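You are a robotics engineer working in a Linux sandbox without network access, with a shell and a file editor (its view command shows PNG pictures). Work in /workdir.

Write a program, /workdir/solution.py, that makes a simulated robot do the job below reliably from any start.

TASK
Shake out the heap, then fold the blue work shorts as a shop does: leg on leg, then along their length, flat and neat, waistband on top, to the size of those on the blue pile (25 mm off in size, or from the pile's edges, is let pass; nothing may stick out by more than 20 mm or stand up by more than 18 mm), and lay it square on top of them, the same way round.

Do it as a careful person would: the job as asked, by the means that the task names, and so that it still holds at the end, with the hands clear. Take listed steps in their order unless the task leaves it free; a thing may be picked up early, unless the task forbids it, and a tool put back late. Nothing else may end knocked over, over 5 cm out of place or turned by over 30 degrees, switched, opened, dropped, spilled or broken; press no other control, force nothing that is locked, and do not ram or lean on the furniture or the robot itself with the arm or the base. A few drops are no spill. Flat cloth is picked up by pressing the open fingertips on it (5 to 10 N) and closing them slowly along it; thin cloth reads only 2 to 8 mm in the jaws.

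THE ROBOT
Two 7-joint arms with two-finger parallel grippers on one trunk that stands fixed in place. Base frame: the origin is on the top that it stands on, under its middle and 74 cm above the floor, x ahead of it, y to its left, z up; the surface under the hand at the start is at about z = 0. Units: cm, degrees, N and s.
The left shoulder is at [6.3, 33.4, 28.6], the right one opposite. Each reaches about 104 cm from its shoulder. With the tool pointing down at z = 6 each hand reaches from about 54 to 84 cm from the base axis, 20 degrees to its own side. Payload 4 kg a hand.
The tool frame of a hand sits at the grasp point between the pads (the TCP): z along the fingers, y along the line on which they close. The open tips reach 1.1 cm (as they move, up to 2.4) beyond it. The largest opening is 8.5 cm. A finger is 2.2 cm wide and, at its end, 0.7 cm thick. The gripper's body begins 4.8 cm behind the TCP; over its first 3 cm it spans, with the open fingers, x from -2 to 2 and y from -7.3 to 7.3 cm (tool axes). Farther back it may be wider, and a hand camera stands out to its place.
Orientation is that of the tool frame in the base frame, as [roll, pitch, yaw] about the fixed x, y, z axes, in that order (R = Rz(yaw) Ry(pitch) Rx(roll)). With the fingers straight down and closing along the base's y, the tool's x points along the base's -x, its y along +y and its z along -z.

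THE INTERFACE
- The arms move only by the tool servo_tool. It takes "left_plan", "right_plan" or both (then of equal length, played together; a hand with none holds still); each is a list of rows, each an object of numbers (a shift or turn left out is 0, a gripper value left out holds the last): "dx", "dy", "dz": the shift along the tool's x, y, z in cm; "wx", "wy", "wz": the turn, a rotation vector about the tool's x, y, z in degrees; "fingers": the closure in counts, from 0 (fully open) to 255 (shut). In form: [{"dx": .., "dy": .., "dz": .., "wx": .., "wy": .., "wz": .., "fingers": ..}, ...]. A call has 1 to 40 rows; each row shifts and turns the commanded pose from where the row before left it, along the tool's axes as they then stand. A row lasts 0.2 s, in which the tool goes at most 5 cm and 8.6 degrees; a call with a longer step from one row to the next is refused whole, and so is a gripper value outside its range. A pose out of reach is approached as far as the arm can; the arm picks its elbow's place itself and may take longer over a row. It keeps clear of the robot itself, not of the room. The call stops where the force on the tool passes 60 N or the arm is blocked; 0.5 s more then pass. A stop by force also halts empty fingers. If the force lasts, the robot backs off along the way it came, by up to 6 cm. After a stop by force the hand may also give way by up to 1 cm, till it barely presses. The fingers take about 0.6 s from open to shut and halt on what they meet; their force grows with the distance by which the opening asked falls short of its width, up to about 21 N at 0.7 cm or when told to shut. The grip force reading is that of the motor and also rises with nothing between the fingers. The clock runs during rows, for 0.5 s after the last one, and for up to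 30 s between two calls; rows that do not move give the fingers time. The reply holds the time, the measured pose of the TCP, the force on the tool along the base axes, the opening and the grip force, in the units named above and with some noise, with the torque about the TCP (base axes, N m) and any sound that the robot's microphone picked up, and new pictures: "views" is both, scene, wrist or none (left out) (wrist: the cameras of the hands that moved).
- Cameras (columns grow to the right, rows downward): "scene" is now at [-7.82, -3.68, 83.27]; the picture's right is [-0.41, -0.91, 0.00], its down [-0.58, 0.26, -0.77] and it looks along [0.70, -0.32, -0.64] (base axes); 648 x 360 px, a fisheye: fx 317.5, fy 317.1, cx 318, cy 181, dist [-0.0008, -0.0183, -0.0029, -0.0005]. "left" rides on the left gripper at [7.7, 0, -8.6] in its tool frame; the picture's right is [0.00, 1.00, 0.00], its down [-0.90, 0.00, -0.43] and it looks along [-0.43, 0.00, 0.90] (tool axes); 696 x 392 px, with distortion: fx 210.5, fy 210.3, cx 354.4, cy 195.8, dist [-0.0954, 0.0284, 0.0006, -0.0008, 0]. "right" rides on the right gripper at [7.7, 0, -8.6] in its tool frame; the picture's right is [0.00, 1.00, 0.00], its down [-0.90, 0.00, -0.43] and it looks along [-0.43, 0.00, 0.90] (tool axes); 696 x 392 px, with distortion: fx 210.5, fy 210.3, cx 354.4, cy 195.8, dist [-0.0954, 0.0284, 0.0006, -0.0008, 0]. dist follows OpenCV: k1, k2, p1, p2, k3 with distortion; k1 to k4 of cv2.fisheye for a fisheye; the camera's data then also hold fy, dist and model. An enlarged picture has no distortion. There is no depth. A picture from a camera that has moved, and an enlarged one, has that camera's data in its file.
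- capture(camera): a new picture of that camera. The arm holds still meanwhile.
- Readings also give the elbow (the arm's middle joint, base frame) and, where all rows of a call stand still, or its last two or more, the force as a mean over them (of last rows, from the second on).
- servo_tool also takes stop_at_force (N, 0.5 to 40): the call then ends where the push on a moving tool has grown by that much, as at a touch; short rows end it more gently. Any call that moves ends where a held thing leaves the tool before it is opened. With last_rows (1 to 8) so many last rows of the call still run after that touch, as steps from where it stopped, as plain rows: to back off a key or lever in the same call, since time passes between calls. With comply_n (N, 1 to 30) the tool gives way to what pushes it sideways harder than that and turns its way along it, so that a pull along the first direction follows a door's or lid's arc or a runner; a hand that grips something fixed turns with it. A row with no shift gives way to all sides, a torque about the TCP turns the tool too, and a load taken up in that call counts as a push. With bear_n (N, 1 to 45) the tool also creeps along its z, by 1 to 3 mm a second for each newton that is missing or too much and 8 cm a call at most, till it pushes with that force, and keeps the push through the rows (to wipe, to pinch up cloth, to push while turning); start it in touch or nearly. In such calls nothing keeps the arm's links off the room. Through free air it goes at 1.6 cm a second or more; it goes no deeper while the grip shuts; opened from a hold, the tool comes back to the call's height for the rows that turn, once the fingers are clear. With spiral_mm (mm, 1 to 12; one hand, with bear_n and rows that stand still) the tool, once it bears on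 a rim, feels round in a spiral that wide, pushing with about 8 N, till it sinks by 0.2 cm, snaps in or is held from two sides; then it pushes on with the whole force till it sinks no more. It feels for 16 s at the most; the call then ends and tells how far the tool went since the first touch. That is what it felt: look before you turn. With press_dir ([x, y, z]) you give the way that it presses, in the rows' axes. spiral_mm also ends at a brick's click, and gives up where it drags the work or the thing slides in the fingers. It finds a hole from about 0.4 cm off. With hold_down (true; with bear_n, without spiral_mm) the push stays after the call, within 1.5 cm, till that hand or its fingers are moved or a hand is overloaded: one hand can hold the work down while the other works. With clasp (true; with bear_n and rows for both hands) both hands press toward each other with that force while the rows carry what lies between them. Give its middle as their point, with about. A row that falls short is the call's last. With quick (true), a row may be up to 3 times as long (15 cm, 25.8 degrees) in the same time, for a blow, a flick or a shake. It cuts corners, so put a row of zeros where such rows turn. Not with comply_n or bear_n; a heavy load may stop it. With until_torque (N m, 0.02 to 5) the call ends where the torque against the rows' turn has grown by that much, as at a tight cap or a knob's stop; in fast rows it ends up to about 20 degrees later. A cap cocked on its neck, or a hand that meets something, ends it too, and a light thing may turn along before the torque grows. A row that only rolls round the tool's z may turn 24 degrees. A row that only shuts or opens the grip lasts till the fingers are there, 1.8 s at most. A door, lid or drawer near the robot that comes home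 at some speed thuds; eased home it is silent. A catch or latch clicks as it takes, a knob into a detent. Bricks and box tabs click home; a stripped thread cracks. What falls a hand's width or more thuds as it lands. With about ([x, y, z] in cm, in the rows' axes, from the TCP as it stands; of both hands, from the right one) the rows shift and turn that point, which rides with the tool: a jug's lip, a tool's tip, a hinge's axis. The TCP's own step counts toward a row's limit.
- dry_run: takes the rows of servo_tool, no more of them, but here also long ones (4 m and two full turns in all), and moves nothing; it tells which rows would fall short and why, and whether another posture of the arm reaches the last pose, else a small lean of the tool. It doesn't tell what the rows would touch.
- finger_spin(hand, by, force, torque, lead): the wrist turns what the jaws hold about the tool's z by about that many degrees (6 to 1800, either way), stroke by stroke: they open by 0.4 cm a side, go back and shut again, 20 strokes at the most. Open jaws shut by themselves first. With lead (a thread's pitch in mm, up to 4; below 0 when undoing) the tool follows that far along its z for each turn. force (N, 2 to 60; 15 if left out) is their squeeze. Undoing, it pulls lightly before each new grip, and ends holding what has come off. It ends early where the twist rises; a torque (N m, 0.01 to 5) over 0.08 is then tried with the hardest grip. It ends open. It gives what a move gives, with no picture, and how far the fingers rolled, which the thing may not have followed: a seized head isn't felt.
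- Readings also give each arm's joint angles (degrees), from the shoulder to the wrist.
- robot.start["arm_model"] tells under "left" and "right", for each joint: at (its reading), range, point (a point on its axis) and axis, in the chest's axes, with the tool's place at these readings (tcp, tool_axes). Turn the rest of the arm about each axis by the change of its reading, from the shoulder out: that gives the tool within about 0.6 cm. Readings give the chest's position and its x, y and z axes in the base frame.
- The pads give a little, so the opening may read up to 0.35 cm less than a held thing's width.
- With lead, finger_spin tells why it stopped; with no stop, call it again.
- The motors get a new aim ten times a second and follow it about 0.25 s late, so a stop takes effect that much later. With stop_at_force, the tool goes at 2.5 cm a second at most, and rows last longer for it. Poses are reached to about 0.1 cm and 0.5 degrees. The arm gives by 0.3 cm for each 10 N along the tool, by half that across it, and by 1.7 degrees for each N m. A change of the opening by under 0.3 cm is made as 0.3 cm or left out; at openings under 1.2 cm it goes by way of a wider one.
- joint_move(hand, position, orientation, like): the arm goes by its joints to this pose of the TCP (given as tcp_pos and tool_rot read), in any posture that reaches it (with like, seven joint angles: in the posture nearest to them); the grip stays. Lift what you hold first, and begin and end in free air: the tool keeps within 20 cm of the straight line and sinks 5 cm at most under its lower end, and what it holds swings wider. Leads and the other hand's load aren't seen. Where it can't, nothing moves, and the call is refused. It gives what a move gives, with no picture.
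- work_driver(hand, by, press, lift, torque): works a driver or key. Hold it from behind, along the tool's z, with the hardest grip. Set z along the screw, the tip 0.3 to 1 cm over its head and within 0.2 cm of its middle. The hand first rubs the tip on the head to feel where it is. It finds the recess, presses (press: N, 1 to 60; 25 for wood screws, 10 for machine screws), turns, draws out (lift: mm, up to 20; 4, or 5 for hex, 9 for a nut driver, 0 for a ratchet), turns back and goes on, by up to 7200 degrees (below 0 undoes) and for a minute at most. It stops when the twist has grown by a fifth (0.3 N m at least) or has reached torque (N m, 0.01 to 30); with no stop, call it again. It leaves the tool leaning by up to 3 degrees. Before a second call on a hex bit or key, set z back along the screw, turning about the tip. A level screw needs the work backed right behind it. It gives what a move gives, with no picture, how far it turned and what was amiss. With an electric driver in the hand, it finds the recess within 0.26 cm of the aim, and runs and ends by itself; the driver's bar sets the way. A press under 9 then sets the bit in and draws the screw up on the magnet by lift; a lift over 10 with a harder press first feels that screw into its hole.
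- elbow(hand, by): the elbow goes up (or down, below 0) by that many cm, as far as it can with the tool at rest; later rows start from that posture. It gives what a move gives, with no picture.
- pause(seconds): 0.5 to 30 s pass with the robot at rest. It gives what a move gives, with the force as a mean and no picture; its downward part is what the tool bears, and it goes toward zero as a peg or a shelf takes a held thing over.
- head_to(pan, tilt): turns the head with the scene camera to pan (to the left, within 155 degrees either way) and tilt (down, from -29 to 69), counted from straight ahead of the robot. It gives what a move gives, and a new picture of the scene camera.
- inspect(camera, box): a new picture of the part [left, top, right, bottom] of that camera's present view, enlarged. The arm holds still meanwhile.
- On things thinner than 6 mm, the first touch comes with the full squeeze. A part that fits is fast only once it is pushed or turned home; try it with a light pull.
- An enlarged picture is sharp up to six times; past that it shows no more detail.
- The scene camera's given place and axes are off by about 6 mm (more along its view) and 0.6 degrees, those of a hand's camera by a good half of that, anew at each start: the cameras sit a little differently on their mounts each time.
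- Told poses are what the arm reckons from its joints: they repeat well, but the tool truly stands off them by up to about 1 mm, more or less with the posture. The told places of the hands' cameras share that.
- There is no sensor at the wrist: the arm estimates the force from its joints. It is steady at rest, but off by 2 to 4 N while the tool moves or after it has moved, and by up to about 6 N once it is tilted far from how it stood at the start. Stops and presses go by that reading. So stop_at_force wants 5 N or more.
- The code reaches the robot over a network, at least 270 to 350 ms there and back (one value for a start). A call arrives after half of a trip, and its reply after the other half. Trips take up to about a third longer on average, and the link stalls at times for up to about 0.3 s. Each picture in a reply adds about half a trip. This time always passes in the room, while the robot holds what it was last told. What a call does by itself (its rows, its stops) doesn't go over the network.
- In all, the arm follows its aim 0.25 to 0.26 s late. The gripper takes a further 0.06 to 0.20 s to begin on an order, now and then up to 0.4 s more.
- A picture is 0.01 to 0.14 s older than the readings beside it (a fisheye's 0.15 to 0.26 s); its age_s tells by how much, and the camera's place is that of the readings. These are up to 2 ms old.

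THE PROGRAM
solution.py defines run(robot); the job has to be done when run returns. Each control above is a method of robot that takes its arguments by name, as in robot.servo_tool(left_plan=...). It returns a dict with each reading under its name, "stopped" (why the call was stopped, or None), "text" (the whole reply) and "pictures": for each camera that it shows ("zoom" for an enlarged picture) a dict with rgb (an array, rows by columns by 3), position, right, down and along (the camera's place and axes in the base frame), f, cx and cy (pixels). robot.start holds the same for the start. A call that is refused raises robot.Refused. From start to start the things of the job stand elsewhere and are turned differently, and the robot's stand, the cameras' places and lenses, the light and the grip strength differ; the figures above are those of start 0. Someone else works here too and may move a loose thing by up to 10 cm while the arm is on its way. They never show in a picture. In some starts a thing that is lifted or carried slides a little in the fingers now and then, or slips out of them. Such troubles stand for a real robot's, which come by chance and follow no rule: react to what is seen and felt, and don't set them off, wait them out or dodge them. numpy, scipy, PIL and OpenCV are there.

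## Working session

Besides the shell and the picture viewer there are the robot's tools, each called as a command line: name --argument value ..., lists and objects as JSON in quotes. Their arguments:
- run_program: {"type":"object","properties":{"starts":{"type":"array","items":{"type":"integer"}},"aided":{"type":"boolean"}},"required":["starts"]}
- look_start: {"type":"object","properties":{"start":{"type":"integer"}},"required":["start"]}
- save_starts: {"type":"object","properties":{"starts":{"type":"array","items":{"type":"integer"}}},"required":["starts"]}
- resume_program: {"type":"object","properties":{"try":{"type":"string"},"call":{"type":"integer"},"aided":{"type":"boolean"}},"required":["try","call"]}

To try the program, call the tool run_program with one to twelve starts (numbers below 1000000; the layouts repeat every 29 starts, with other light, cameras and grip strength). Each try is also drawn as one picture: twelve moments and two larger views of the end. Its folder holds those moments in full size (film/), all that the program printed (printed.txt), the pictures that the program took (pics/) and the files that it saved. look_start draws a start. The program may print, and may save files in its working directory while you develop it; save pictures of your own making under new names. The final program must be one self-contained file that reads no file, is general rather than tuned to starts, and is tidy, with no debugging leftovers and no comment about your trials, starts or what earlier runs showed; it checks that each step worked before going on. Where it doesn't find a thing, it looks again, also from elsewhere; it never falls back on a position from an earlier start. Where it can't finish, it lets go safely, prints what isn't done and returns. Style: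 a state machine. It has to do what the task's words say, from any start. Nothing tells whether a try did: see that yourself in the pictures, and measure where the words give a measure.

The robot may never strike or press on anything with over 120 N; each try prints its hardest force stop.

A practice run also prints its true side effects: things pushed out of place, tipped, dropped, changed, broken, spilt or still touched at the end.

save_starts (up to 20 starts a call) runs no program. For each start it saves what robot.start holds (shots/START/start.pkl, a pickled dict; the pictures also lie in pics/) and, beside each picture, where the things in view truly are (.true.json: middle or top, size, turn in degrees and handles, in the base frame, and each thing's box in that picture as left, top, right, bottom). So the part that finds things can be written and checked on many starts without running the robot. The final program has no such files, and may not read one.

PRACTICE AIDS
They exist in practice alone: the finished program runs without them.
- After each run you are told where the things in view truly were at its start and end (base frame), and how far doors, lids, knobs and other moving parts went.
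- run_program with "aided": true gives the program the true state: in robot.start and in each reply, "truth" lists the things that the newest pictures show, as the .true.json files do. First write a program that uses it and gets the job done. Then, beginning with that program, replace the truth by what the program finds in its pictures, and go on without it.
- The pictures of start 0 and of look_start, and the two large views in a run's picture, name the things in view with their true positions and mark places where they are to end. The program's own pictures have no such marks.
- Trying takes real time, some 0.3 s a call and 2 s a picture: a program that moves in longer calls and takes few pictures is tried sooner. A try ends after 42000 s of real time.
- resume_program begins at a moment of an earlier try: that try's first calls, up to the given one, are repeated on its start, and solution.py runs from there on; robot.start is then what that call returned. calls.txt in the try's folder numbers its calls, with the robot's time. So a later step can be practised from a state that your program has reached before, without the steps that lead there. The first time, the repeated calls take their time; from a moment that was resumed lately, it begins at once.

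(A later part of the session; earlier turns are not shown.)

View /workdir/dev/m.png

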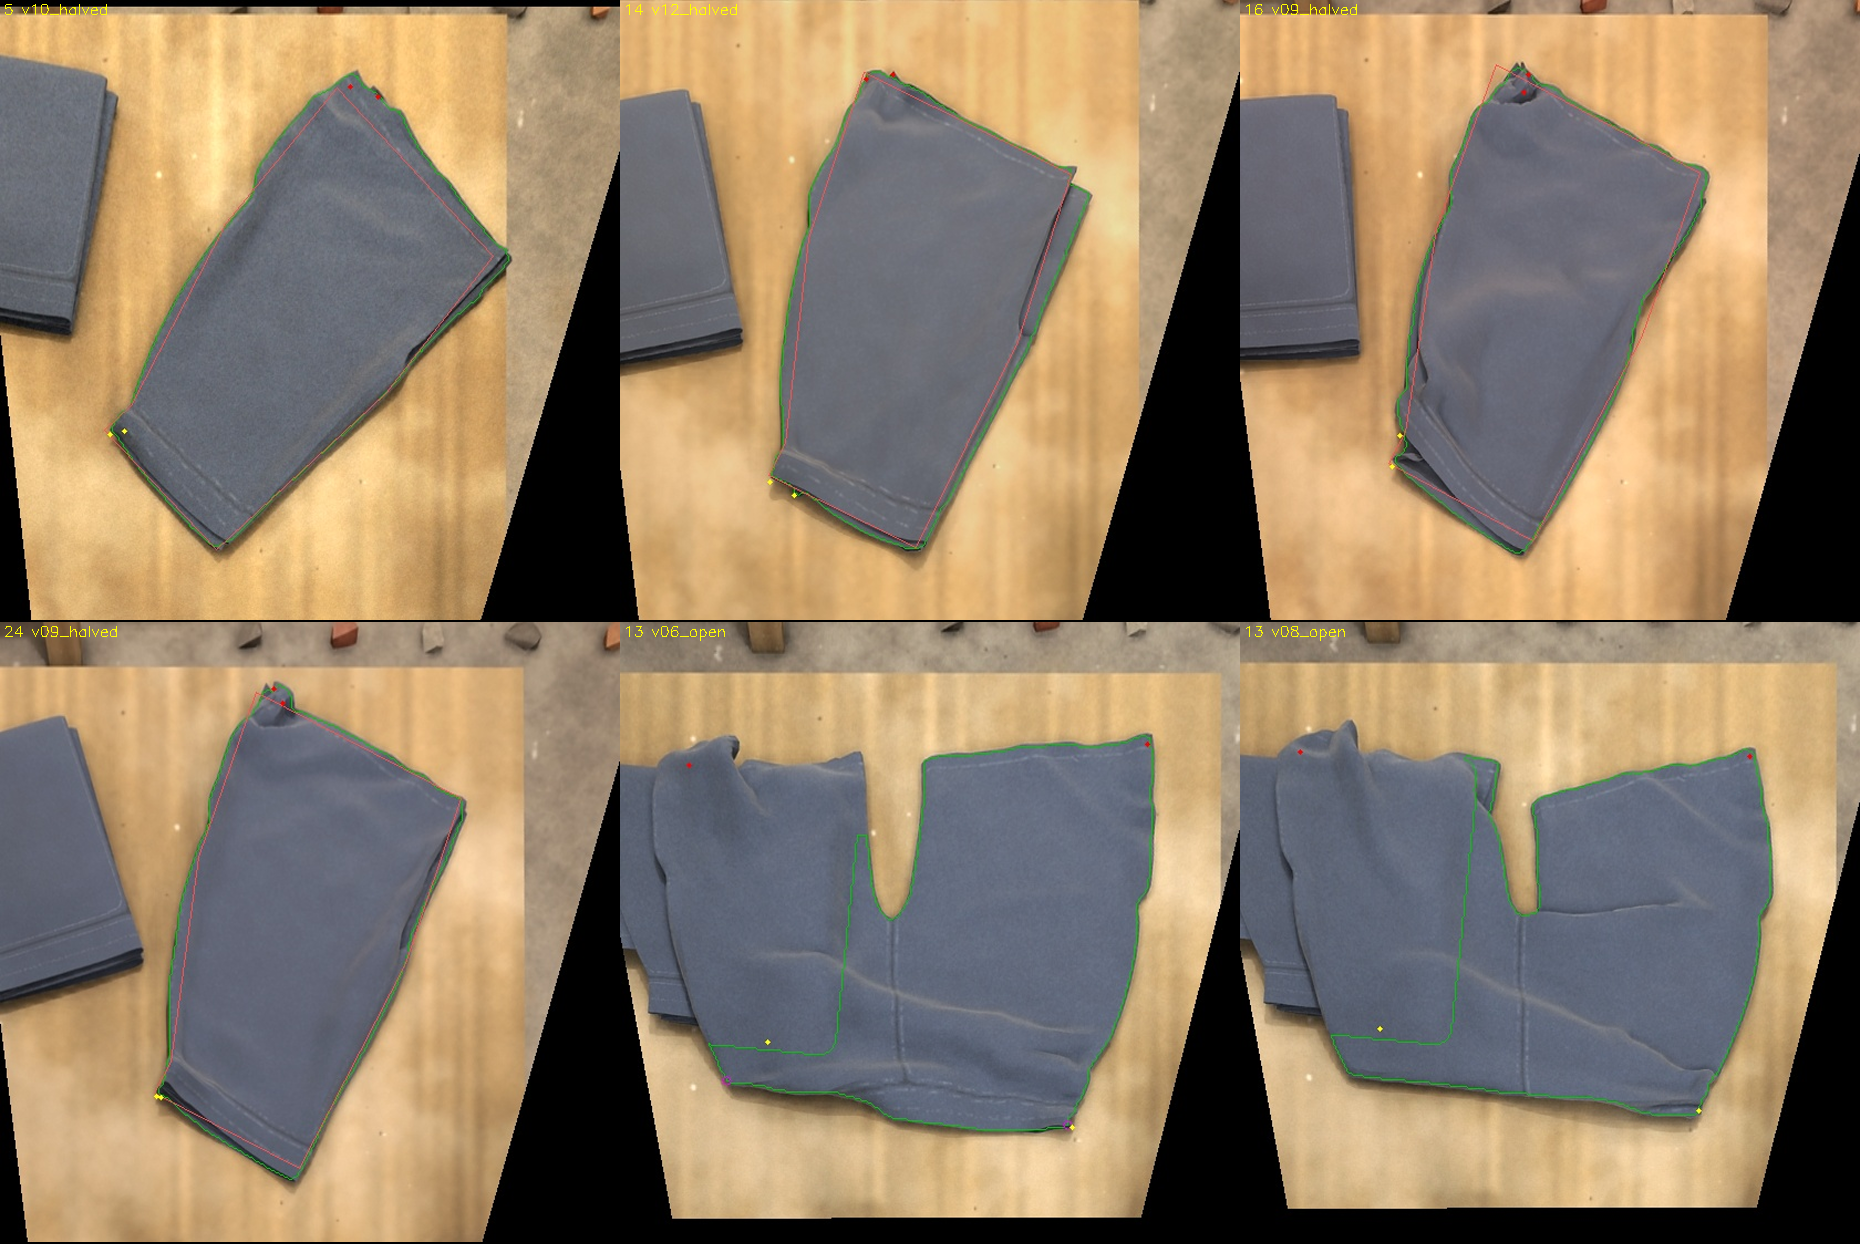

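```bash
cd /workdir; ls; wc -l src/*; cat dev/build.sh; cat src/a_geo.py src/b_arms.py
```

```text
__pycache__
dev
exp
pics
runs
shots
solution.py
src
src_old
start0
  310 src/a_geo.py
  363 src/b_arms.py
  205 src/c_eye.py
  300 src/d_job.py
  145 src/d_plan.py
    4 src/variants.py
   53 src/z_dev.py
 1380 total
cd /workdir; cat src/a_geo.py src/b_arms.py src/c_eye.py src/d_plan.py src/d_job.py src/z_dev.py src/variants.py > solution.py; python3 -m py_compile solution.py
"""Shake out a pair of shorts, fold them twice and lay them on the pile.

Units are cm and degrees, in the robot's base frame.
"""
import functools
import itertools

import cv2
import numpy as np
from scipy.ndimage import binary_fill_holes, map_coordinates
from scipy.optimize import least_squares
from scipy.spatial.transform import Rotation

HANDS = ("left", "right")
SIDE = {"left": 1, "right": -1}
OTHER = {"left": "right", "right": "left"}

# Outline of a folded pair: first axis from the middle fold to the side seam,
# second axis from the cross fold to the waistband.
FOLDED = np.array([(-15.5, -12.4), (11.2, -12.7), (13.4, 6.5), (5.7, 6.7),
                   (3.7, 9.7), (3.7, 13.8), (-15.1, 14.0)])
PILE_TOP = 3.2
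WAIST, LENGTH = 37.4, 45.7          # of the shorts when they lie open
TIP = 2.4           # the shut fingertips reach this far beyond the tool point


# ---------------------------------------------------------------- geometry

def unit(v):
    v = np.asarray(v, float)
    return v / (np.linalg.norm(v) + 1e-12)


def dist(a, b):
    return np.linalg.norm(np.asarray(a, float) - b, axis=-1)


def heading(angle):
    return np.array([np.cos(np.radians(angle)), np.sin(np.radians(angle))])


def bearing(v):
    return float(np.degrees(np.arctan2(v[1], v[0])))


def wrap(angle, period=360):
    return (angle + period / 2) % period - period / 2


def short_of(value, least):
    return np.maximum(least - value, 0)


def placed(shape, origin, angle):
    """Points of a shape whose first axis is laid along the given angle."""
    shape = np.asarray(shape, float)
    return (np.asarray(origin) + shape[..., :1] * heading(angle)
            + shape[..., 1:] * heading(angle + 90))


def local(points, origin, angle):
    """The inverse of placed()."""
    d = np.asarray(points, float) - origin
    return np.stack([d @ heading(angle), d @ heading(angle + 90)], -1)


def lifted(points, z):
    points = np.asarray(points, float)
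    return np.concatenate([points, np.full(points.shape[:-1] + (1,), float(z))], -1)


def outline(polygon, spacing=0.5):
    """Evenly spaced points round a polygon."""
    ends = zip(polygon, np.roll(polygon, -1, 0))
    return np.vstack([np.linspace(a, b, max(1, int(dist(a, b) / spacing)), endpoint=False)
                      for a, b in ends])


# ---------------------------------------------------------------- plan grid

RES = 0.25
CORNER = np.array([105.0, 95.0])
GRID = np.stack(np.meshgrid(CORNER[0] - RES * np.arange(440),
                            CORNER[1] - RES * np.arange(760), indexing="ij"), -1)


def cell(points):
    """Column and row of points in the plan grid."""
    return ((CORNER - np.asarray(points, float)) / RES)[..., ::-1]


def value_at(field, points):
    c = cell(points).reshape(-1, 2)
    values = map_coordinates(field, [c[:, 1], c[:, 0]], order=1, mode="nearest")
    return values.reshape(np.shape(points)[:-1])


def disc(radius):
    size = 2 * int(round(radius / RES)) + 1
    return cv2.getStructuringElement(cv2.MORPH_ELLIPSE, (size, size))


def depth(mask):
    """Signed distance to a mask's border, positive inside."""
    inside = cv2.distanceTransform(mask.astype("u1"), cv2.DIST_L2, 5)
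    outside = cv2.distanceTransform((~mask).astype("u1"), cv2.DIST_L2, 5)
    return RES * np.clip(np.where(mask, inside - 0.5, 0.5 - outside), -999, 999)


def grown(mask, by):
    return depth(mask) > -by


def opened(mask, radius):
    return cv2.morphologyEx(mask.astype("u1"), cv2.MORPH_OPEN, disc(radius)) > 0


def filled(polygon):
    mask = np.zeros(GRID.shape[:2], "u1")
    cv2.fillPoly(mask, [np.round(cell(polygon) * 8).astype("i4")], 1, shift=3)
    return mask > 0


def area(mask):
    return mask.sum() * RES ** 2


def blobs(mask, least):
    """The connected parts of a mask with at least that area, largest first."""
    _, labels, stats, _ = cv2.connectedComponentsWithStats(mask.astype("u1"))
    order = 1 + np.argsort(-stats[1:, 4])
    return [labels == i for i in order if stats[i, 4] * RES ** 2 >= least]


# ---------------------------------------------------------------- pictures

def project(picture, points):
    """Pixels of points in a picture, and which of them lie inside it."""
    d = np.asarray(points, float) - picture["position"]
    x, y, z = (d @ np.asarray(picture[axis]) for axis in ("right", "down", "along"))
    k = picture.get("dist")
    if k is not None and picture.get("model") == "fisheye":
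        r = np.hypot(x, y) + 1e-9
        t = np.arctan2(r, z)
        gain = t * np.polyval([k[3], k[2], k[1], k[0], 1], t * t) / r
        u, v, seen = x * gain, y * gain, t < 1.1
    else:
        seen = z > 0.5
        u, v = x / np.maximum(z, 0.5), y / np.maximum(z, 0.5)
        if k is not None:
            r2 = u * u + v * v
            seen = seen & (r2 < 5)
            gain = np.polyval([k[4], k[1], k[0], 1], r2)
            u, v = (u * gain + 2 * k[2] * u * v + k[3] * (r2 + 2 * u * u),
                    v * gain + 2 * k[3] * u * v + k[2] * (r2 + 2 * v * v))
    u = u * picture["f"] + picture["cx"]
    v = v * picture.get("fy", picture["f"]) + picture["cy"]
    rows, columns = picture["rgb"].shape[:2]
    seen = seen & (u >= 0) & (u <= columns - 1) & (v >= 0) & (v <= rows - 1)
    return np.stack([u, v], -1), seen


def sample(picture, image, points):
    """An image's values where its picture shows a 2-d array of points."""
    pixels, seen = project(picture, points)
    pixels = np.where(seen[..., None], pixels, -9).astype("f4")
    return cv2.remap(image, pixels[..., 0], pixels[..., 1], cv2.INTER_LINEAR), seen


def blueness(picture, blur=1.0):
    rgb = cv2.GaussianBlur(picture["rgb"].astype("f4"), (0, 0), blur)
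    return (rgb[..., 2] - rgb[..., 0]) / (rgb.sum(-1) + 15)


def plan_blueness(picture, z):
    return sample(picture, blueness(picture), lifted(GRID, z))


def cast(picture, points, z):
    """Where the camera's rays through points meet the level z."""
    eye = np.asarray(picture["position"], float)
    d = np.asarray(points, float) - eye
    return eye[:2] + d[..., :2] * ((z - eye[2]) / np.minimum(d[..., 2:], -1.0))


def corrected(picture, error):
    """A picture with its camera moved by a shift and a turn in its own axes."""
    axes = np.array([picture[axis] for axis in ("right", "down", "along")], float).T
    right, down, along = (axes @ Rotation.from_rotvec(error[3:], degrees=True).as_matrix()).T
    return dict(picture, position=picture["position"] + axes @ error[:3],
                right=right, down=down, along=along)


def find_pads(picture, tcp, axes):
    """A point on the shut jaws and the point where the picture seems to show it.

    The mark is the pair of light pads between the dark fingers.
    """
    step = 0.05
    face = np.sign(axes[:, 0] @ (picture["position"] - tcp))
    origin = tcp + TIP * axes[:, 2] + 1.1 * face * axes[:, 0]
    z, y = np.meshgrid(np.arange(-4.2, -0.9, step), np.arange(-1.15, 1.16, step), indexing="ij")
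    mark = ((z > -3.6) & (abs(y) > 0.07) & (abs(y) < 0.58)).astype("f4")
    z, y = np.meshgrid(np.arange(-7.2, 2.1, step), np.arange(-4.15, 4.16, step), indexing="ij")
    points = origin + z[..., None] * axes[:, 2] + y[..., None] * axes[:, 1]
    grey, _ = sample(picture, picture["rgb"].astype("f4").mean(-1), points)
    match = cv2.matchTemplate(grey, cv2.GaussianBlur(mark, (0, 0), 1.2), cv2.TM_CCOEFF_NORMED)
    _, best, _, (column, row) = cv2.minMaxLoc(match)
    if best < 0.8:
        return None
    return origin, origin + (row * step - 3) * axes[:, 2] + (column * step - 3) * axes[:, 1]


def camera_error(view, sightings):
    """The mounting error that explains where the pads were seen."""
    def misfit(error):
        moved = corrected(view, error)
        off = [project(moved, true)[0] - project(view, seen)[0] for true, seen in sightings]
        return np.r_[np.ravel(off) / 0.3, error / [0.6, 0.6, 1.2, 0.6, 0.6, 0.6]]
    return least_squares(misfit, np.zeros(6), loss="soft_l1", f_scale=3, diff_step=None).x


def tones(picture):
    """The blueness of the table's wood and of the cloth."""
    blue, seen = plan_blueness(picture, 0)
    wood = float(np.percentile(blue[seen & (dist(GRID, (26, 0)) < 12)], 40))
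    near = seen & (GRID[..., 0] > 18) & (dist(GRID, (0, 0)) < 90)
    cloth = opened(near & (blue > wood + 0.17) & (blue < wood + 0.33), 5)
    return wood, float(np.percentile(blue[cloth], 60)) if cloth.any() else wood + 0.23


def find_table(picture, wood, hidden):
    """The corners of the table top: the rectangle best lined by steps from wood to dark."""
    blue, seen = plan_blueness(picture, 0)
    red = cv2.GaussianBlur(picture["rgb"][..., 0].astype("f4"), (0, 0), 0.7)
    light = sample(picture, np.log(red + 10), lifted(GRID, 0))[0]
    layers = np.dstack([light, blue, seen & ~hidden]).astype("f4")
    along, across = np.arange(-20, 115.0), np.arange(-95, 96.0)
    lattice = np.stack(np.meshgrid(along, across, indexing="ij"), -1)
    fits = []
    for angle in np.arange(-70, 70.1, 1):
        where = cell(placed(lattice, (0, 0), angle)).astype("f4")
        turned = cv2.remap(layers, where, None, cv2.INTER_LINEAR)

        def edge(way, axis):
            inner, outer = np.roll(turned, way, axis), np.roll(turned, -way, axis)
            step = np.clip((inner[..., 0] - outer[..., 0]) / 0.25, 0, 1)
            counts = (inner[..., 1] < wood + 0.06) & (np.roll(outer, -way, axis)[..., 1] < wood + 0.17)
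            return (step * counts - 0.2) * inner[..., 2] * outer[..., 2]

        lefts = np.where(across > 10, edge(1, 1).cumsum(0), -99)
        rights = np.where(across < -10, edge(-1, 1).cumsum(0), -99)
        fronts = edge(1, 0).cumsum(1)
        rows, left, right = np.arange(len(along)), lefts.argmax(1), rights.argmax(1)
        score = lefts[rows, left] + rights[rows, right] + fronts[rows, left] - fronts[rows, right]
        far = np.where(along > 45, score, -99).argmax()
        fits.append((score[far], angle, along[far], across[left[far]], across[right[far]]))
    _, angle, far, left, right = max(fits)
    return placed([(-20, right), (far, right), (far, left), (-20, left)], (0, 0), angle)


def fit_outline(shape, mask, hidden, guesses, foot=None):
    """The (misfit, origin, angle) of a shape whose border best follows a mask's.

    The misfit is the share of the area in which the two differ. For a thick
    thing, foot tells where the picture shows the lower end of its sides.
    """
    field, blind = depth(mask), depth(hidden)
    rim = outline(shape)

    def offsets(x):
        points = placed(rim, x[:2], x[2])
        off = value_at(field, points)
        if foot is not None:
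            off = np.minimum(off, value_at(field, foot(points)))
        return np.where(value_at(blind, points) > -1, 0.3, off)

    def misfit(x):
        return area((filled(placed(shape, x[:2], x[2])) ^ mask) & ~hidden) / max(area(mask), 1)

    fits = [least_squares(offsets, guess, loss="cauchy", f_scale=0.5, max_nfev=25).x
            for guess in sorted(guesses, key=misfit)[:5]]
    best = min(fits, key=misfit)
    return misfit(best), best[:2], wrap(best[2])


def find_pile(picture, parts, hidden):
    """The (misfit, centre, angle) of the pile, from the pieces of cloth seen at its top's level."""
    def foot(points):
        return cast(picture, lifted(points, PILE_TOP / 2), PILE_TOP)

    fits = [(1.0, np.zeros(2), 0.0)]
    for part in parts:
        part = binary_fill_holes(part)
        middle = GRID[part].mean(0)
        guesses = [np.r_[middle - placed((-2.5, -1), (0, 0), a), a] for a in range(0, 360, 10)]
        fits.append(fit_outline(FOLDED, part, hidden, guesses, foot))
    return min(fits, key=lambda fit: fit[0])


def shadow(picture, limbs, z):
    """What limbs (end, end, radius) hide of the level z in a picture."""
    eye = np.asarray(picture["position"], float)
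    rays = lifted(GRID[::2, ::2], z) - eye
    rays /= np.linalg.norm(rays, axis=-1, keepdims=True)
    hidden = np.zeros(rays.shape[:2], bool)
    for a, b, radius in limbs:
        for point in np.linspace(a, b, 2 + int(dist(a, b) / 4)) - eye:
            hidden |= rays @ point > np.sqrt(max(point @ point - radius ** 2, 0))
    return hidden.repeat(2, 0).repeat(2, 1)


# ---------------------------------------------------------------- arms
#
# A pose is [x, y, z, yaw, lean_x, lean_y]: the place of the shut fingertips, the
# side on which the hand's camera stands, and where the fingers point off the plumb.

UPPER_ARM, FOREARM, HAND = 42.1, 31.4, 33.4
DOWN = np.diag([1.0, -1.0, -1.0])


def shoulder(hand):
    return np.array([6.0, 33.0 * SIDE[hand], 28.6])


def tool_axes(pose):
    lean = Rotation.from_rotvec([pose[5], -pose[4], 0], degrees=True)
    return (lean * Rotation.from_euler("z", pose[3], degrees=True)).as_matrix() @ DOWN


def strain(hand, tip, leans):
    """How far the arm is from being at ease with its tips there, for each lean."""
    size = np.linalg.norm(leans, axis=-1, keepdims=True) + 1e-9
    axis = np.concatenate([np.sin(np.radians(size)) * leans / size, -np.cos(np.radians(size))], -1)
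    wrist = tip - HAND * axis - shoulder(hand)
    span, out = np.linalg.norm(wrist, axis=-1), np.linalg.norm(wrist[..., :2], axis=-1)
    cosine = (FOREARM ** 2 + span ** 2 - UPPER_ARM ** 2) / (2 * FOREARM * span)
    slope = np.arctan2(wrist[..., 2], out) - np.arccos(np.clip(cosine, -1, 1))
    along = (np.cos(slope) * (wrist[..., :2] * axis[..., :2]).sum(-1) / out
             + np.sin(slope) * axis[..., 2])
    bend = np.degrees(np.arccos(np.clip(along, -1, 1)))
    return np.maximum.reduce([0 * span, span - 70.5, 32 - span, 15 - out, (bend - 106) / 2])


def eased(hand, pose, way=None):
    """The pose with the least added lean, along a given way or else the arm's, that is at ease."""
    pose = np.array(pose, float)
    if way is None:
        way = unit(pose[:2] - shoulder(hand)[:2])
    amounts = np.arange(-60, 101.0)
    leans = pose[4:] + amounts[:, None] * way
    pose[4:] = leans[np.argmin(100 * strain(hand, pose[:3], leans) + abs(amounts))]
    return pose


def aloft(hand, xy, z, yaw):
    return eased(hand, np.r_[xy, z, yaw, 0, 0])


def level(hand, xy, z, yaw):
    """A pose with both fingertips at the height z, leaning no more than the reach needs."""
    pose = eased(hand, np.r_[xy, z, yaw, 0, 0], heading(yaw))
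    if np.hypot(*pose[4:]) > 50 or strain(hand, pose[:3], pose[4:]) > 0.5:
        pose = aloft(hand, xy, z, yaw)
    pose[2] += 1.1 * np.sin(np.radians(np.hypot(*pose[4:])))
    return pose


def raised(pose, by):
    return pose + [0, 0, by, 0, 0, 0]


def shifted(pose, by):
    return pose + np.r_[by, 0, 0, 0, 0]


def closure(opening):
    return int(round(255 * (1 - opening / 8.5)))


class Setback(Exception):
    """A step didn't work; the cloth has to be taken up afresh."""


class Arms:
    """The two arms, moved along poses."""

    def __init__(self, robot):
        self.robot = robot
        self.poses = {}
        self.read(robot.start)

    def read(self, reply):
        self.reply = reply
        for hand in HANDS:
            axes = self.axes(hand)
            tip = self.tcp(hand) + TIP * axes[:, 2]
            lean = np.degrees(np.arccos(np.clip(-axes[2, 2], -1, 1))) * unit(axes[:2, 2])
            yaw = bearing((tool_axes([0, 0, 0, 0, *lean]) @ DOWN).T @ axes[:, 0])
            out = bearing(tip - shoulder(hand))
            self.poses[hand] = np.r_[tip, out + wrap(yaw - out), lean]
        return reply

    def tcp(self, hand):
        return np.array(self.reply[hand + "_tcp_pos"], float)

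    def axes(self, hand):
        return Rotation.from_euler("xyz", self.reply[hand + "_tool_rot"], degrees=True).as_matrix()

    def xy(self, hand):
        return self.poses[hand][:2]

    def yaw(self, hand):
        return self.poses[hand][3]

    def width(self, hand):
        return self.reply[hand + "_width"]

    def holds(self, hand):
        return 0.12 < self.width(hand) < 3.2

    def span(self):
        return float(dist(self.poses["left"][:3], self.poses["right"][:3]))

    def limbs(self, hands=HANDS):
        """The arms as rods (end, end, radius)."""
        rods = []
        for hand in hands:
            top, elbow = shoulder(hand), np.array(self.reply[hand + "_elbow"], float)
            tcp, axes = self.tcp(hand), self.axes(hand)
            wrist, palm = tcp - 31 * axes[:, 2], tcp - 9 * axes[:, 2]
            rods += [(top * [1, 1, 0], top, 6), (top, elbow, 7), (elbow, wrist, 6),
                     (wrist, palm, 5.5), (palm, palm + 7 * axes[:, 0], 4), (palm, tcp, 3)]
        return rods

    def fingers(self, hand):
        """The open fingers as rods."""
        tcp, (_, across, along) = self.tcp(hand), self.axes(hand).T
        return [(tcp + side * 5 * across + 1.5 * along, tcp + side * 6 * across - 6 * along, 2)
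                for side in (1, -1)] + [(tcp - 6 * along - 5 * across, tcp - 6 * along + 5 * across, 2.5)]

    def rows(self, hand, poses, fingers):
        place, axes, rows = self.tcp(hand), self.axes(hand), []
        for i, pose in enumerate(poses):
            to_axes = tool_axes(pose)
            to_place = pose[:3] - TIP * to_axes[:, 2]
            turn = Rotation.from_matrix(axes.T @ to_axes).as_rotvec(degrees=True)
            row = dict(zip(("dx", "dy", "dz", "wx", "wy", "wz"),
                           map(float, np.r_[axes.T @ (to_place - place), turn])))
            if fingers is not None:
                counts = np.atleast_1d(fingers)
                row["fingers"] = int(counts[min(i, len(counts) - 1)])
            rows.append(row)
            place, axes = to_place, to_axes
        return rows

    def play(self, paths, fingers=None, **options):
        """Runs one row for each pose. Fingers: counts for all hands, or by hand."""
        counts = fingers if isinstance(fingers, dict) else dict.fromkeys(paths, fingers)
        plans = {hand + "_plan": self.rows(hand, poses, counts.get(hand))
                 for hand, poses in paths.items()}
        return self.read(self.robot.servo_tool(**plans, **options))

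    def route(self, stations, step):
        """Poses, one for each row, that lead the hands together through the stations."""
        turn = 7.5 if step < 5 else min(2.2 * step, 22)
        here = {hand: self.poses[hand] for station in stations for hand in station}
        paths = {hand: [] for hand in here}
        for station in stations:
            goal = {hand: np.asarray(station.get(hand, here[hand]), float) for hand in here}
            ts = np.linspace(0, 1, 41)
            fine = {hand: np.array([here[hand] + t * (goal[hand] - here[hand]) for t in ts])
                    for hand in here}
            for hand in here:
                fine[hand][1:] = [eased(hand, pose) if pose[2] > 7 else pose for pose in fine[hand][1:]]
                goal[hand] = fine[hand][-1]
            moves = np.array([np.diff(poses, axis=0) for poses in fine.values()])
            turns = np.linalg.norm(moves[..., 3:], axis=-1)
            shifts = np.linalg.norm(moves[..., :3], axis=-1) + TIP * np.radians(turns)
            clock = np.r_[0, np.cumsum(np.maximum(shifts / step, turns / turn).max(0) + 1e-6)]
            ticks = np.linspace(0, clock[-1], int(np.ceil(clock[-1])) + 1)[1:]
            for hand in here:
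                paths[hand] += list(np.stack([np.interp(ticks, clock, c) for c in fine[hand].T], -1))
            here = goal
        return paths

    def move(self, *stations, step=9.0, fingers=None):
        """Moves through stations, each a pose by hand, at step cm a row."""
        paths = self.route(stations, step)
        for _ in range(4):
            for first in range(0, len(next(iter(paths.values()))), 40):
                part = {hand: poses[first:first + 40] for hand, poses in paths.items()}
                reply = self.play(part, fingers, quick=step > 5 or first > 0)
                if reply["stopped"]:
                    raise Setback("a move was stopped: " + str(reply["stopped"]))
                gaps = np.max([dist(np.array(poses)[:, :3], self.poses[hand][:3])
                               for hand, poses in part.items()], axis=0)
                if gaps[-1] > 1.2:
                    break
            else:
                return
            log('SHORT', gaps[-1].round(1), reply['text'].replace('\n', ' | '))  #DEV
            rest = range(first + min(gaps.argmin() + 1, len(gaps) - 1), len(next(iter(paths.values()))))
            paths = self.route([{hand: poses[i] for hand, poses in paths.items()} for i in rest], step)
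        if gaps[-1] > 4:
            raise Setback("an arm can't get where it should")

    def swing(self, start, goal):
        """Stations that lead free hands round their shoulders rather than close past them."""
        stations = [{} for _ in range(4)]
        for hand in goal:
            centre = shoulder(hand)[:2]
            a, b = start[hand][:2] - centre, goal[hand][:2] - centre
            for station, t in zip(stations, (0.25, 0.5, 0.75, 1)):
                pose = (1 - t) * start[hand] + t * goal[hand]
                pose[:2] = centre + (((1 - t) * np.hypot(*a) + t * np.hypot(*b))
                                     * heading((1 - t) * bearing(a) + t * bearing(b)))
                station[hand] = eased(hand, pose) if t < 1 else pose
        return stations

    def rest_pose(self, hand):
        return np.array([40.0, 56.0 * SIDE[hand], 26, 0, 0, 0])

    def home(self, hands=HANDS):
        """The arms to their rest, elbows up and wrists unwound."""
        for hand in hands:
            pose = self.rest_pose(hand)
            axes, out = tool_axes(pose), bearing(pose[:3] - shoulder(hand))
            self.read(self.robot.joint_move(
                hand=hand, position=(pose[:3] - TIP * axes[:, 2]).tolist(),
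                orientation=Rotation.from_matrix(axes).as_euler("xyz", degrees=True).tolist(),
                like=[-SIDE[hand] * out, 18, 0, 90, 0, 72, SIDE[hand] * out]))

    def twisted(self, hand):
        """Whether the arm has wound itself far from its usual posture."""
        joints = self.reply[hand + "_joint angles"]
        out = bearing(self.poses[hand][:3] - shoulder(hand))
        return abs(joints[0] + SIDE[hand] * out) > 70 or abs(joints[4]) > 80

    def lift(self, z, hands=HANDS):
        """A station straight above the hands, at z or higher."""
        return {hand: raised(self.poses[hand], max(0, z - self.poses[hand][2])) for hand in hands}

    def withdraw(self, hands=HANDS, fingers=None):
        """Straight up from the cloth, and out of the head camera's way."""
        up = self.lift(14, hands)
        self.move({hand: raised(self.poses[hand], 2) for hand in hands}, up,
                  *self.swing(up, {hand: self.rest_pose(hand) for hand in hands}), step=12, fingers=fingers)
        self.home([hand for hand in hands if self.twisted(hand)])

    def let_go(self, hands=HANDS, opening=5.0):
        self.play({hand: [self.poses[hand]] * 2 for hand in hands}, closure(opening))

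    def reach(self, low, openings):
        """Brings free hands down on poses by hand, from above."""
        start = self.lift(12, low)
        self.move(start, *self.swing(start, {hand: raised(pose, 11) for hand, pose in low.items()}),
                  {hand: raised(pose, 2.5) for hand, pose in low.items()}, low, low,
                  fingers={hand: closure(openings[hand]) for hand in low})

    def pinch(self, grips, over=0.0, force=7):
        """Presses the open tips on the cloth and closes them slowly along it."""
        self.reach({hand: level(hand, grip.place, over + 0.5, grip.yaw) for hand, grip in grips.items()},
                   {hand: grip.opening for hand, grip in grips.items()})
        shares = np.r_[0, 0, 0, np.linspace(0, 1, 7)]
        self.play({hand: [shifted(self.poses[hand], share * grip.slide) for share in shares]
                   for hand, grip in grips.items()},
                  {hand: [closure(grip.opening + share * (grip.rest - grip.opening)) for share in shares]
                   for hand, grip in grips.items()}, bear_n=force)
        note('pinch')  #DEV

    def shake(self, hands=HANDS, stroke=8):
        reply = self.play({hand: [raised(self.poses[hand], -stroke), self.poses[hand]] * 2
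                           + [self.poses[hand]] * 2 for hand in hands}, quick=True)
        if reply["stopped"]:
            raise Setback("the shaking was stopped: " + str(reply["stopped"]))

    def check_hold(self, hands=HANDS):
        for hand in hands:
            if not self.holds(hand):
                raise Setback("the %s hand doesn't hold the cloth" % hand)


class Grip:
    """A pinch: its place and yaw, the openings before and after, and how the hand slides meanwhile."""

    def __init__(self, place, yaw, opening, slide=(0, 0), rest=0.0):
        self.place, self.yaw, self.opening = np.asarray(place, float), yaw, opening
        self.slide, self.rest = np.asarray(slide, float), rest


def roll(hand, place, yaw):
    """How far a wrist is rolled from its middle."""
    return abs(yaw - bearing(place - shoulder(hand)[:2]))


def choose_yaws(grips, later=None):
    """Turns each grip by half a turn or not, to leave the wrists the most room.

    Later holds the places by hand to which the cloth is then carried.
    """
    hands = list(grips)
    axis = bearing(grips["left"].place - grips["right"].place) if later else 0
    turn = wrap(bearing(later["left"] - later["right"]) - axis) if later else 0

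    def cost(yaws):
        rolls = [roll(hand, grips[hand].place, yaw) for hand, yaw in zip(hands, yaws)]
        if later is None:
            return max(rolls)
        rolls += [roll(hand, later[hand], yaw + turn) for hand, yaw in zip(hands, yaws)]
        cameras = [grips[hand].place + 11 * heading(yaw) for hand, yaw in zip(hands, yaws)]
        return max(rolls) + 0.1 * sum(rolls) + 30 * max(0, 6 - dist(*cameras))

    options = [wrap(grips[hand].yaw, 180) + np.array([-180, 0, 180]) for hand in hands]
    for hand, yaw in zip(hands, min(itertools.product(*options), key=cost)):
        grips[hand].yaw = float(yaw)
    return grips


class Hold:
    """Cloth that hangs between the two hands, which keep their distance and their yaws to it."""

    def __init__(self, arms, span, yaw=None):
        self.arms, self.span = arms, span
        self.middle = (arms.xy("left") + arms.xy("right")) / 2
        self.axis = bearing(arms.xy("left") - arms.xy("right"))
        self.shares = dict.fromkeys(HANDS, 1.0)
        self.yaws = {hand: arms.yaw(hand) - self.axis if yaw is None else yaw for hand in HANDS}

    def station(self, middle, z, make=aloft):
        heights = {hand: min(z, 5 + share * (z - 5)) for hand, share in self.shares.items()}
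        half = np.sqrt(self.span ** 2 - (heights["left"] - heights["right"]) ** 2) / 2
        return {hand: make(hand, middle + SIDE[hand] * half * heading(self.axis), heights[hand],
                           self.axis + self.yaws[hand]) for hand in HANDS}

    def carry(self, places, z):
        """Lifts the cloth, and brings the hands over places by hand."""
        start, axis, goal = self.middle, self.axis, (places["left"] + places["right"]) / 2
        turn = wrap(bearing(places["left"] - places["right"]) - axis)
        stations = [self.arms.lift(6), self.station(start, 0.55 * z)]
        for share in np.linspace(0, 1, 3 + int(abs(turn) / 20))[1:]:
            self.axis = axis + share * turn
            stations.append(self.station(start + share * (goal - start), z * min(1, 0.55 + share)))
        self.middle = goal
        self.arms.move(*stations, step=8)
        self.arms.check_hold()

    def stretch(self, most, slack):
        """Draws the hands apart till the cloth is taut, then gives it some slack."""
        arms = self.arms
        z = arms.poses["left"][2]
        stations = []
        for self.span in np.arange(self.span + 2, most + 1, 2):
            stations.append(self.station(self.middle, z))
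        arms.play({hand: [station[hand] for station in stations] for hand in HANDS}, stop_at_force=6)
        self.span = arms.span() - slack
        log('span', round(arms.span(), 1))  #DEV
        arms.move(self.station(self.middle, z))

    def lay(self, end, way, path, over=0.0, step=7.0):
        """Draws the cloth out along a way, by a path of (distance before the end, height)."""
        self.middle = end
        self.arms.move(*[self.station(end - back * way, over + z, aloft if z > 4 else level)
                         for back, z in path], step=step)
        self.arms.check_hold()

    def release(self, sweep, opening):
        """Opens the hands and sweeps each a little way, so that the pinched pleat falls over."""
        arms, paths = self.arms, {}
        for hand in HANDS:
            pose = raised(arms.poses[hand], 0.4 * opening * abs(arms.axes(hand)[2, 1]))
            paths[hand] = [eased(hand, shifted(pose, share * sweep)) for share in (0, 0.2, 0.6, 1, 1)]
        arms.play(paths, closure(opening), quick=True)
```

```bash
cd /workdir; cat src/c_eye.py
```

```text
# ---------------------------------------------------------------- seeing

class View:
    """One picture seen from above: where it shows cloth, and what it can't show."""

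    def __init__(self, picture, tone, limbs, z):
        self.picture = picture
        blue, seen = plan_blueness(picture, z)
        post = (GRID[..., 0] < 12) & (abs(GRID[..., 1]) < 40)
        self.hidden = ~seen | post | shadow(picture, limbs, z)
        self.blue = opened((blue > tone - 0.075) & (blue < tone + 0.1) & ~self.hidden, 0.5)
        self.cloth = grown(opened(self.blue & (blue > tone - 0.04), 0.5), 1.0) & self.blue


class Eye:
    """The head camera, and what it has found of the table and the pile."""

    def __init__(self, robot, arms):
        self.robot, self.arms = robot, arms
        self.error = np.zeros(6)
        self.pile = None

    def aim(self, pan, tilt):
        self.wide = self.arms.read(self.robot.head_to(pan=pan, tilt=tilt))["pictures"]["scene"]

    def enlarged(self, points):
        pixels, _ = project(self.wide, np.asarray(points, float))
        size = self.wide["rgb"].shape[1::-1]
        box = np.r_[np.clip(pixels.min(0), 0, np.subtract(size, 20)), np.clip(pixels.max(0), 20, size)]
        reply = self.robot.inspect(camera="scene", box=[int(edge) for edge in box])
        seen_truth(reply)  #DEV
        return reply["pictures"]["zoom"]

    def calibrate(self):
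        """Finds how the head camera sits, by looking at the shut jaws in known places."""
        sightings = []
        for x, y, z in ((34, 15, 12), (54, 24, 16)):
            poses = {}
            for hand in HANDS:
                tip = np.array([x, y * SIDE[hand], z], float)
                away = unit((tip - self.wide["position"])[:2])
                poses[hand] = np.r_[tip, bearing(away), -25 * away]
            self.arms.move(poses, poses, poses, fingers=255)
            for hand in HANDS:
                close = self.enlarged(poses[hand][:3] + 7 * np.r_[np.eye(3), -np.eye(3)])
                sightings.append(find_pads(close, self.arms.tcp(hand), self.arms.axes(hand)))
        sightings = [pair for pair in sightings if pair is not None]
        if sightings:
            self.error = camera_error(self.wide, sightings)
        log('calib', len(sightings), self.error.round(2))  #DEV

    def survey(self):
        """Finds the table and the colour of the cloth."""
        self.backdrop = corrected(self.wide, self.error)
        wood, self.tone = tones(self.backdrop)
        hidden = View(self.backdrop, self.tone, self.arms.limbs(), 0).hidden
        self.table = filled(find_table(self.backdrop, wood, hidden))
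        self.on_wood = depth(self.table)
        self.in_sight = depth(self.table & ~hidden)

    def picture(self):
        reply = self.robot.capture(camera="scene")
        seen_truth(reply)  #DEV
        return corrected(reply["pictures"]["scene"], self.error)

    def view(self, z=0.5):
        """A new view of the whole table."""
        return View(self.picture(), self.tone, self.arms.limbs(), z)

    def around(self, points, margin, z=0.5):
        """A new, enlarged view of some places."""
        points = np.reshape(points, (-1, 1, 2)) + margin * np.r_[np.eye(2), -np.eye(2)]
        picture = self.enlarged(lifted(points.reshape(-1, 2), 0))
        return View(corrected(picture, self.error), self.tone, self.arms.limbs(), z)

    def from_hand(self, point, z):
        """A view of some cloth from above, by the camera of the nearer hand."""
        arms = self.arms
        hand = min(HANDS, key=lambda hand: dist(point, shoulder(hand)[:2]))
        out = bearing(point - shoulder(hand)[:2])
        pose = aloft(hand, point - 4 * heading(out), 27, out)
        arms.move(*arms.swing(arms.lift(20, [hand]), {hand: pose}), {hand: pose}, fingers=0)
        picture = self.robot.capture(camera=hand)["pictures"][hand]
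        tone = float(np.median(plan_blueness(picture, z)[0][dist(GRID, point) < 5]))
        view = View(picture, tone, arms.fingers(hand), z)
        arms.withdraw([hand])
        return view

    def on_table(self, mask, least):
        return [part for part in blobs(mask, least) if area(part & self.table) > 0.3 * area(part)]

    def fit_pile(self, view, near=None):
        """Takes the pile's place from a view, if some piece of cloth there has its outline."""
        parts = self.on_table(view.cloth, 250)
        if near is not None:
            parts = [part for part in parts if dist(GRID[part].mean(0), near) < 16]
        misfit, centre, angle = find_pile(view.picture, parts, view.hidden)
        log('pile', round(misfit, 3), np.round(centre, 1), round(angle, 1))  #DEV
        if misfit > 0.16:
            return False
        shape = placed(FOLDED, centre, angle)
        self.pile = centre, angle
        self.pile_hidden = area(filled(shape) & view.hidden) / area(filled(shape))
        self.pile_mask = grown(filled(shape) | filled(cast(self.wide, lifted(shape, PILE_TOP), 0)), 1.5)
        self.off_pile = -depth(self.pile_mask)
        self.room = np.minimum(self.in_sight, self.off_pile)
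        return True

    def look_at_pile(self):
        """Looks closely where the pile now is; the hands must be free."""
        centre = self.pile[0]
        if not self.fit_pile(self.around([centre], 30, PILE_TOP), centre) or self.pile_hidden > 0.08:
            view = self.from_hand(self.pile[0], PILE_TOP)
            self.fit_pile(view, centre)
            show('pile', view, None, poly=placed(FOLDED, *self.pile), z=PILE_TOP)  #DEV

    def free(self, points):
        """Whether points all lie on the table, in sight and off the pile."""
        return bool(np.all(value_at(self.in_sight, points) > -1) and np.all(value_at(self.off_pile, points) > 0.6))

    def shorts(self, view):
        """The shorts in a view: the largest piece of cloth beside the pile."""
        parts = self.on_table(opened(view.cloth & ~self.pile_mask, 0.75), 25)
        if not parts:
            raise Setback("the shorts aren't in sight")
        return binary_fill_holes(grown(parts[0], 1.0) & view.cloth & ~self.pile_mask)

    def hanging_length(self, hand):
        """How far the cloth hangs down from a hand, seen on an upright plane through it."""
        picture, (x, y, top) = self.picture(), self.arms.poses[hand][:3]
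        across = heading(bearing((x, y) - picture["position"][:2]) + 90)
        heights, offsets = np.arange(8, top - 22, 0.5), np.arange(-12, 12.1, 0.5)
        plane = np.array([lifted((x, y) + offsets[:, None] * across, z) for z in heights])
        now, before = (sample(p, blueness(p), plane)[0] for p in (picture, self.backdrop))
        behind = cast(picture, plane, 0)
        wood = (value_at(self.on_wood, behind) > 1) & (behind[..., 0] < CORNER[0])
        cloth = ((abs(now - self.tone) < 0.06) & (wood | (before < now - 0.05))
                 & (value_at(self.off_pile, behind) > 0))
        rows = np.flatnonzero(cv2.erode(cloth.astype("u1"), np.ones((3, 3))).any(1))
        return float(top - heights[rows[0]]) if len(rows) else 28.0


# ---------------------------------------------------------------- reading outlines

def profile(points, along):
    """For each step along the second axis, the least first coordinate of the points there."""
    steps = np.round((points[:, 1] - along[0]) / (along[1] - along[0])).astype(int)
    inside = (steps >= 0) & (steps < len(along))
    least = np.full(len(along), np.inf)
    np.minimum.at(least, steps[inside], points[inside, 0])
    return least


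def tail_grip(mask, way, keen):
    """A small pinch at the corner of the cloth that points a given way.

    A right-angled corner counts as lying keen cm farther out than it does.
    """
    kernel = disc(4).astype("f4")
    cover = cv2.filter2D(mask.astype("f4"), -1, kernel / kernel.sum())
    points = GRID[mask]
    apex = points[(points @ way - 4 * keen * np.maximum(cover[mask], 0.2)).argmax()]
    inward = unit(points[dist(points, apex) < 6].mean(0) - apex)
    return Grip(apex + 2.4 * inward, bearing(inward), 6.0)


def waist_corners(mask, angle):
    """The corners by hand of a waistband from which the cloth runs on along an angle, or None."""
    for _ in range(2):
        points = local(GRID[mask], (0, 0), angle)
        rim = points[points[:, 0] < points[:, 0].min() + 12]
        ends = {hand: placed(rim[(SIDE[hand] * rim[:, 1] - rim[:, 0]).argmax()], (0, 0), angle)
                for hand in HANDS}
        angle = bearing(ends["left"] - ends["right"]) - 90
    width = dist(ends["left"], ends["right"])
    log('waist width %.1f angle %.0f' % (width, angle))  #DEV
    if not WAIST - 7 < width < WAIST + 2.5:
        return None
    along = np.arange(1, width - 1, 0.5)
    edge = np.minimum(profile(local(GRID[mask], ends["right"], angle), along), 20)
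    bow = np.polyval(np.polyfit(along, edge, 2), along)
    log('  edge', np.percentile(edge, [0, 10, 50, 90, 100]).round(1), 'rough', np.percentile(abs(edge - bow), 90).round(2))  #DEV
    return ends if abs(bow).max() < 5 and np.percentile(abs(edge - bow), 90) < 0.9 else None


def leg_gap(mask, view, origin, angle):
    """Rows (distance from the waist, right edge, left edge) of the gap between the legs."""
    us, vs = np.arange(20, 52, RES), np.arange(-16, 16.1, RES)
    lattice = placed(np.stack(np.meshgrid(us, vs, indexing="ij"), -1), origin, angle)
    bare = value_at((~view.cloth).astype("f4"), lattice) > 0.5
    rows, middle = [], None
    for u, line in zip(us, bare):
        free = vs[line & (abs(vs - (middle or 0)) < (5 if middle is None else 1.5))]
        if len(free) < 2:
            rows, middle = [], None
            continue
        middle = np.median(free)
        right, left = vs[~line & (vs < middle)].max(initial=-16), vs[~line & (vs > middle)].min(initial=16)
        if len(rows) > 40 and max(rows[-3][1] - right, left - rows[-3][2]) > 1.5:
            break
        rows.append((u, right, left))
        middle = (right + left) / 2
    return np.reshape(rows, (-1, 3))
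```

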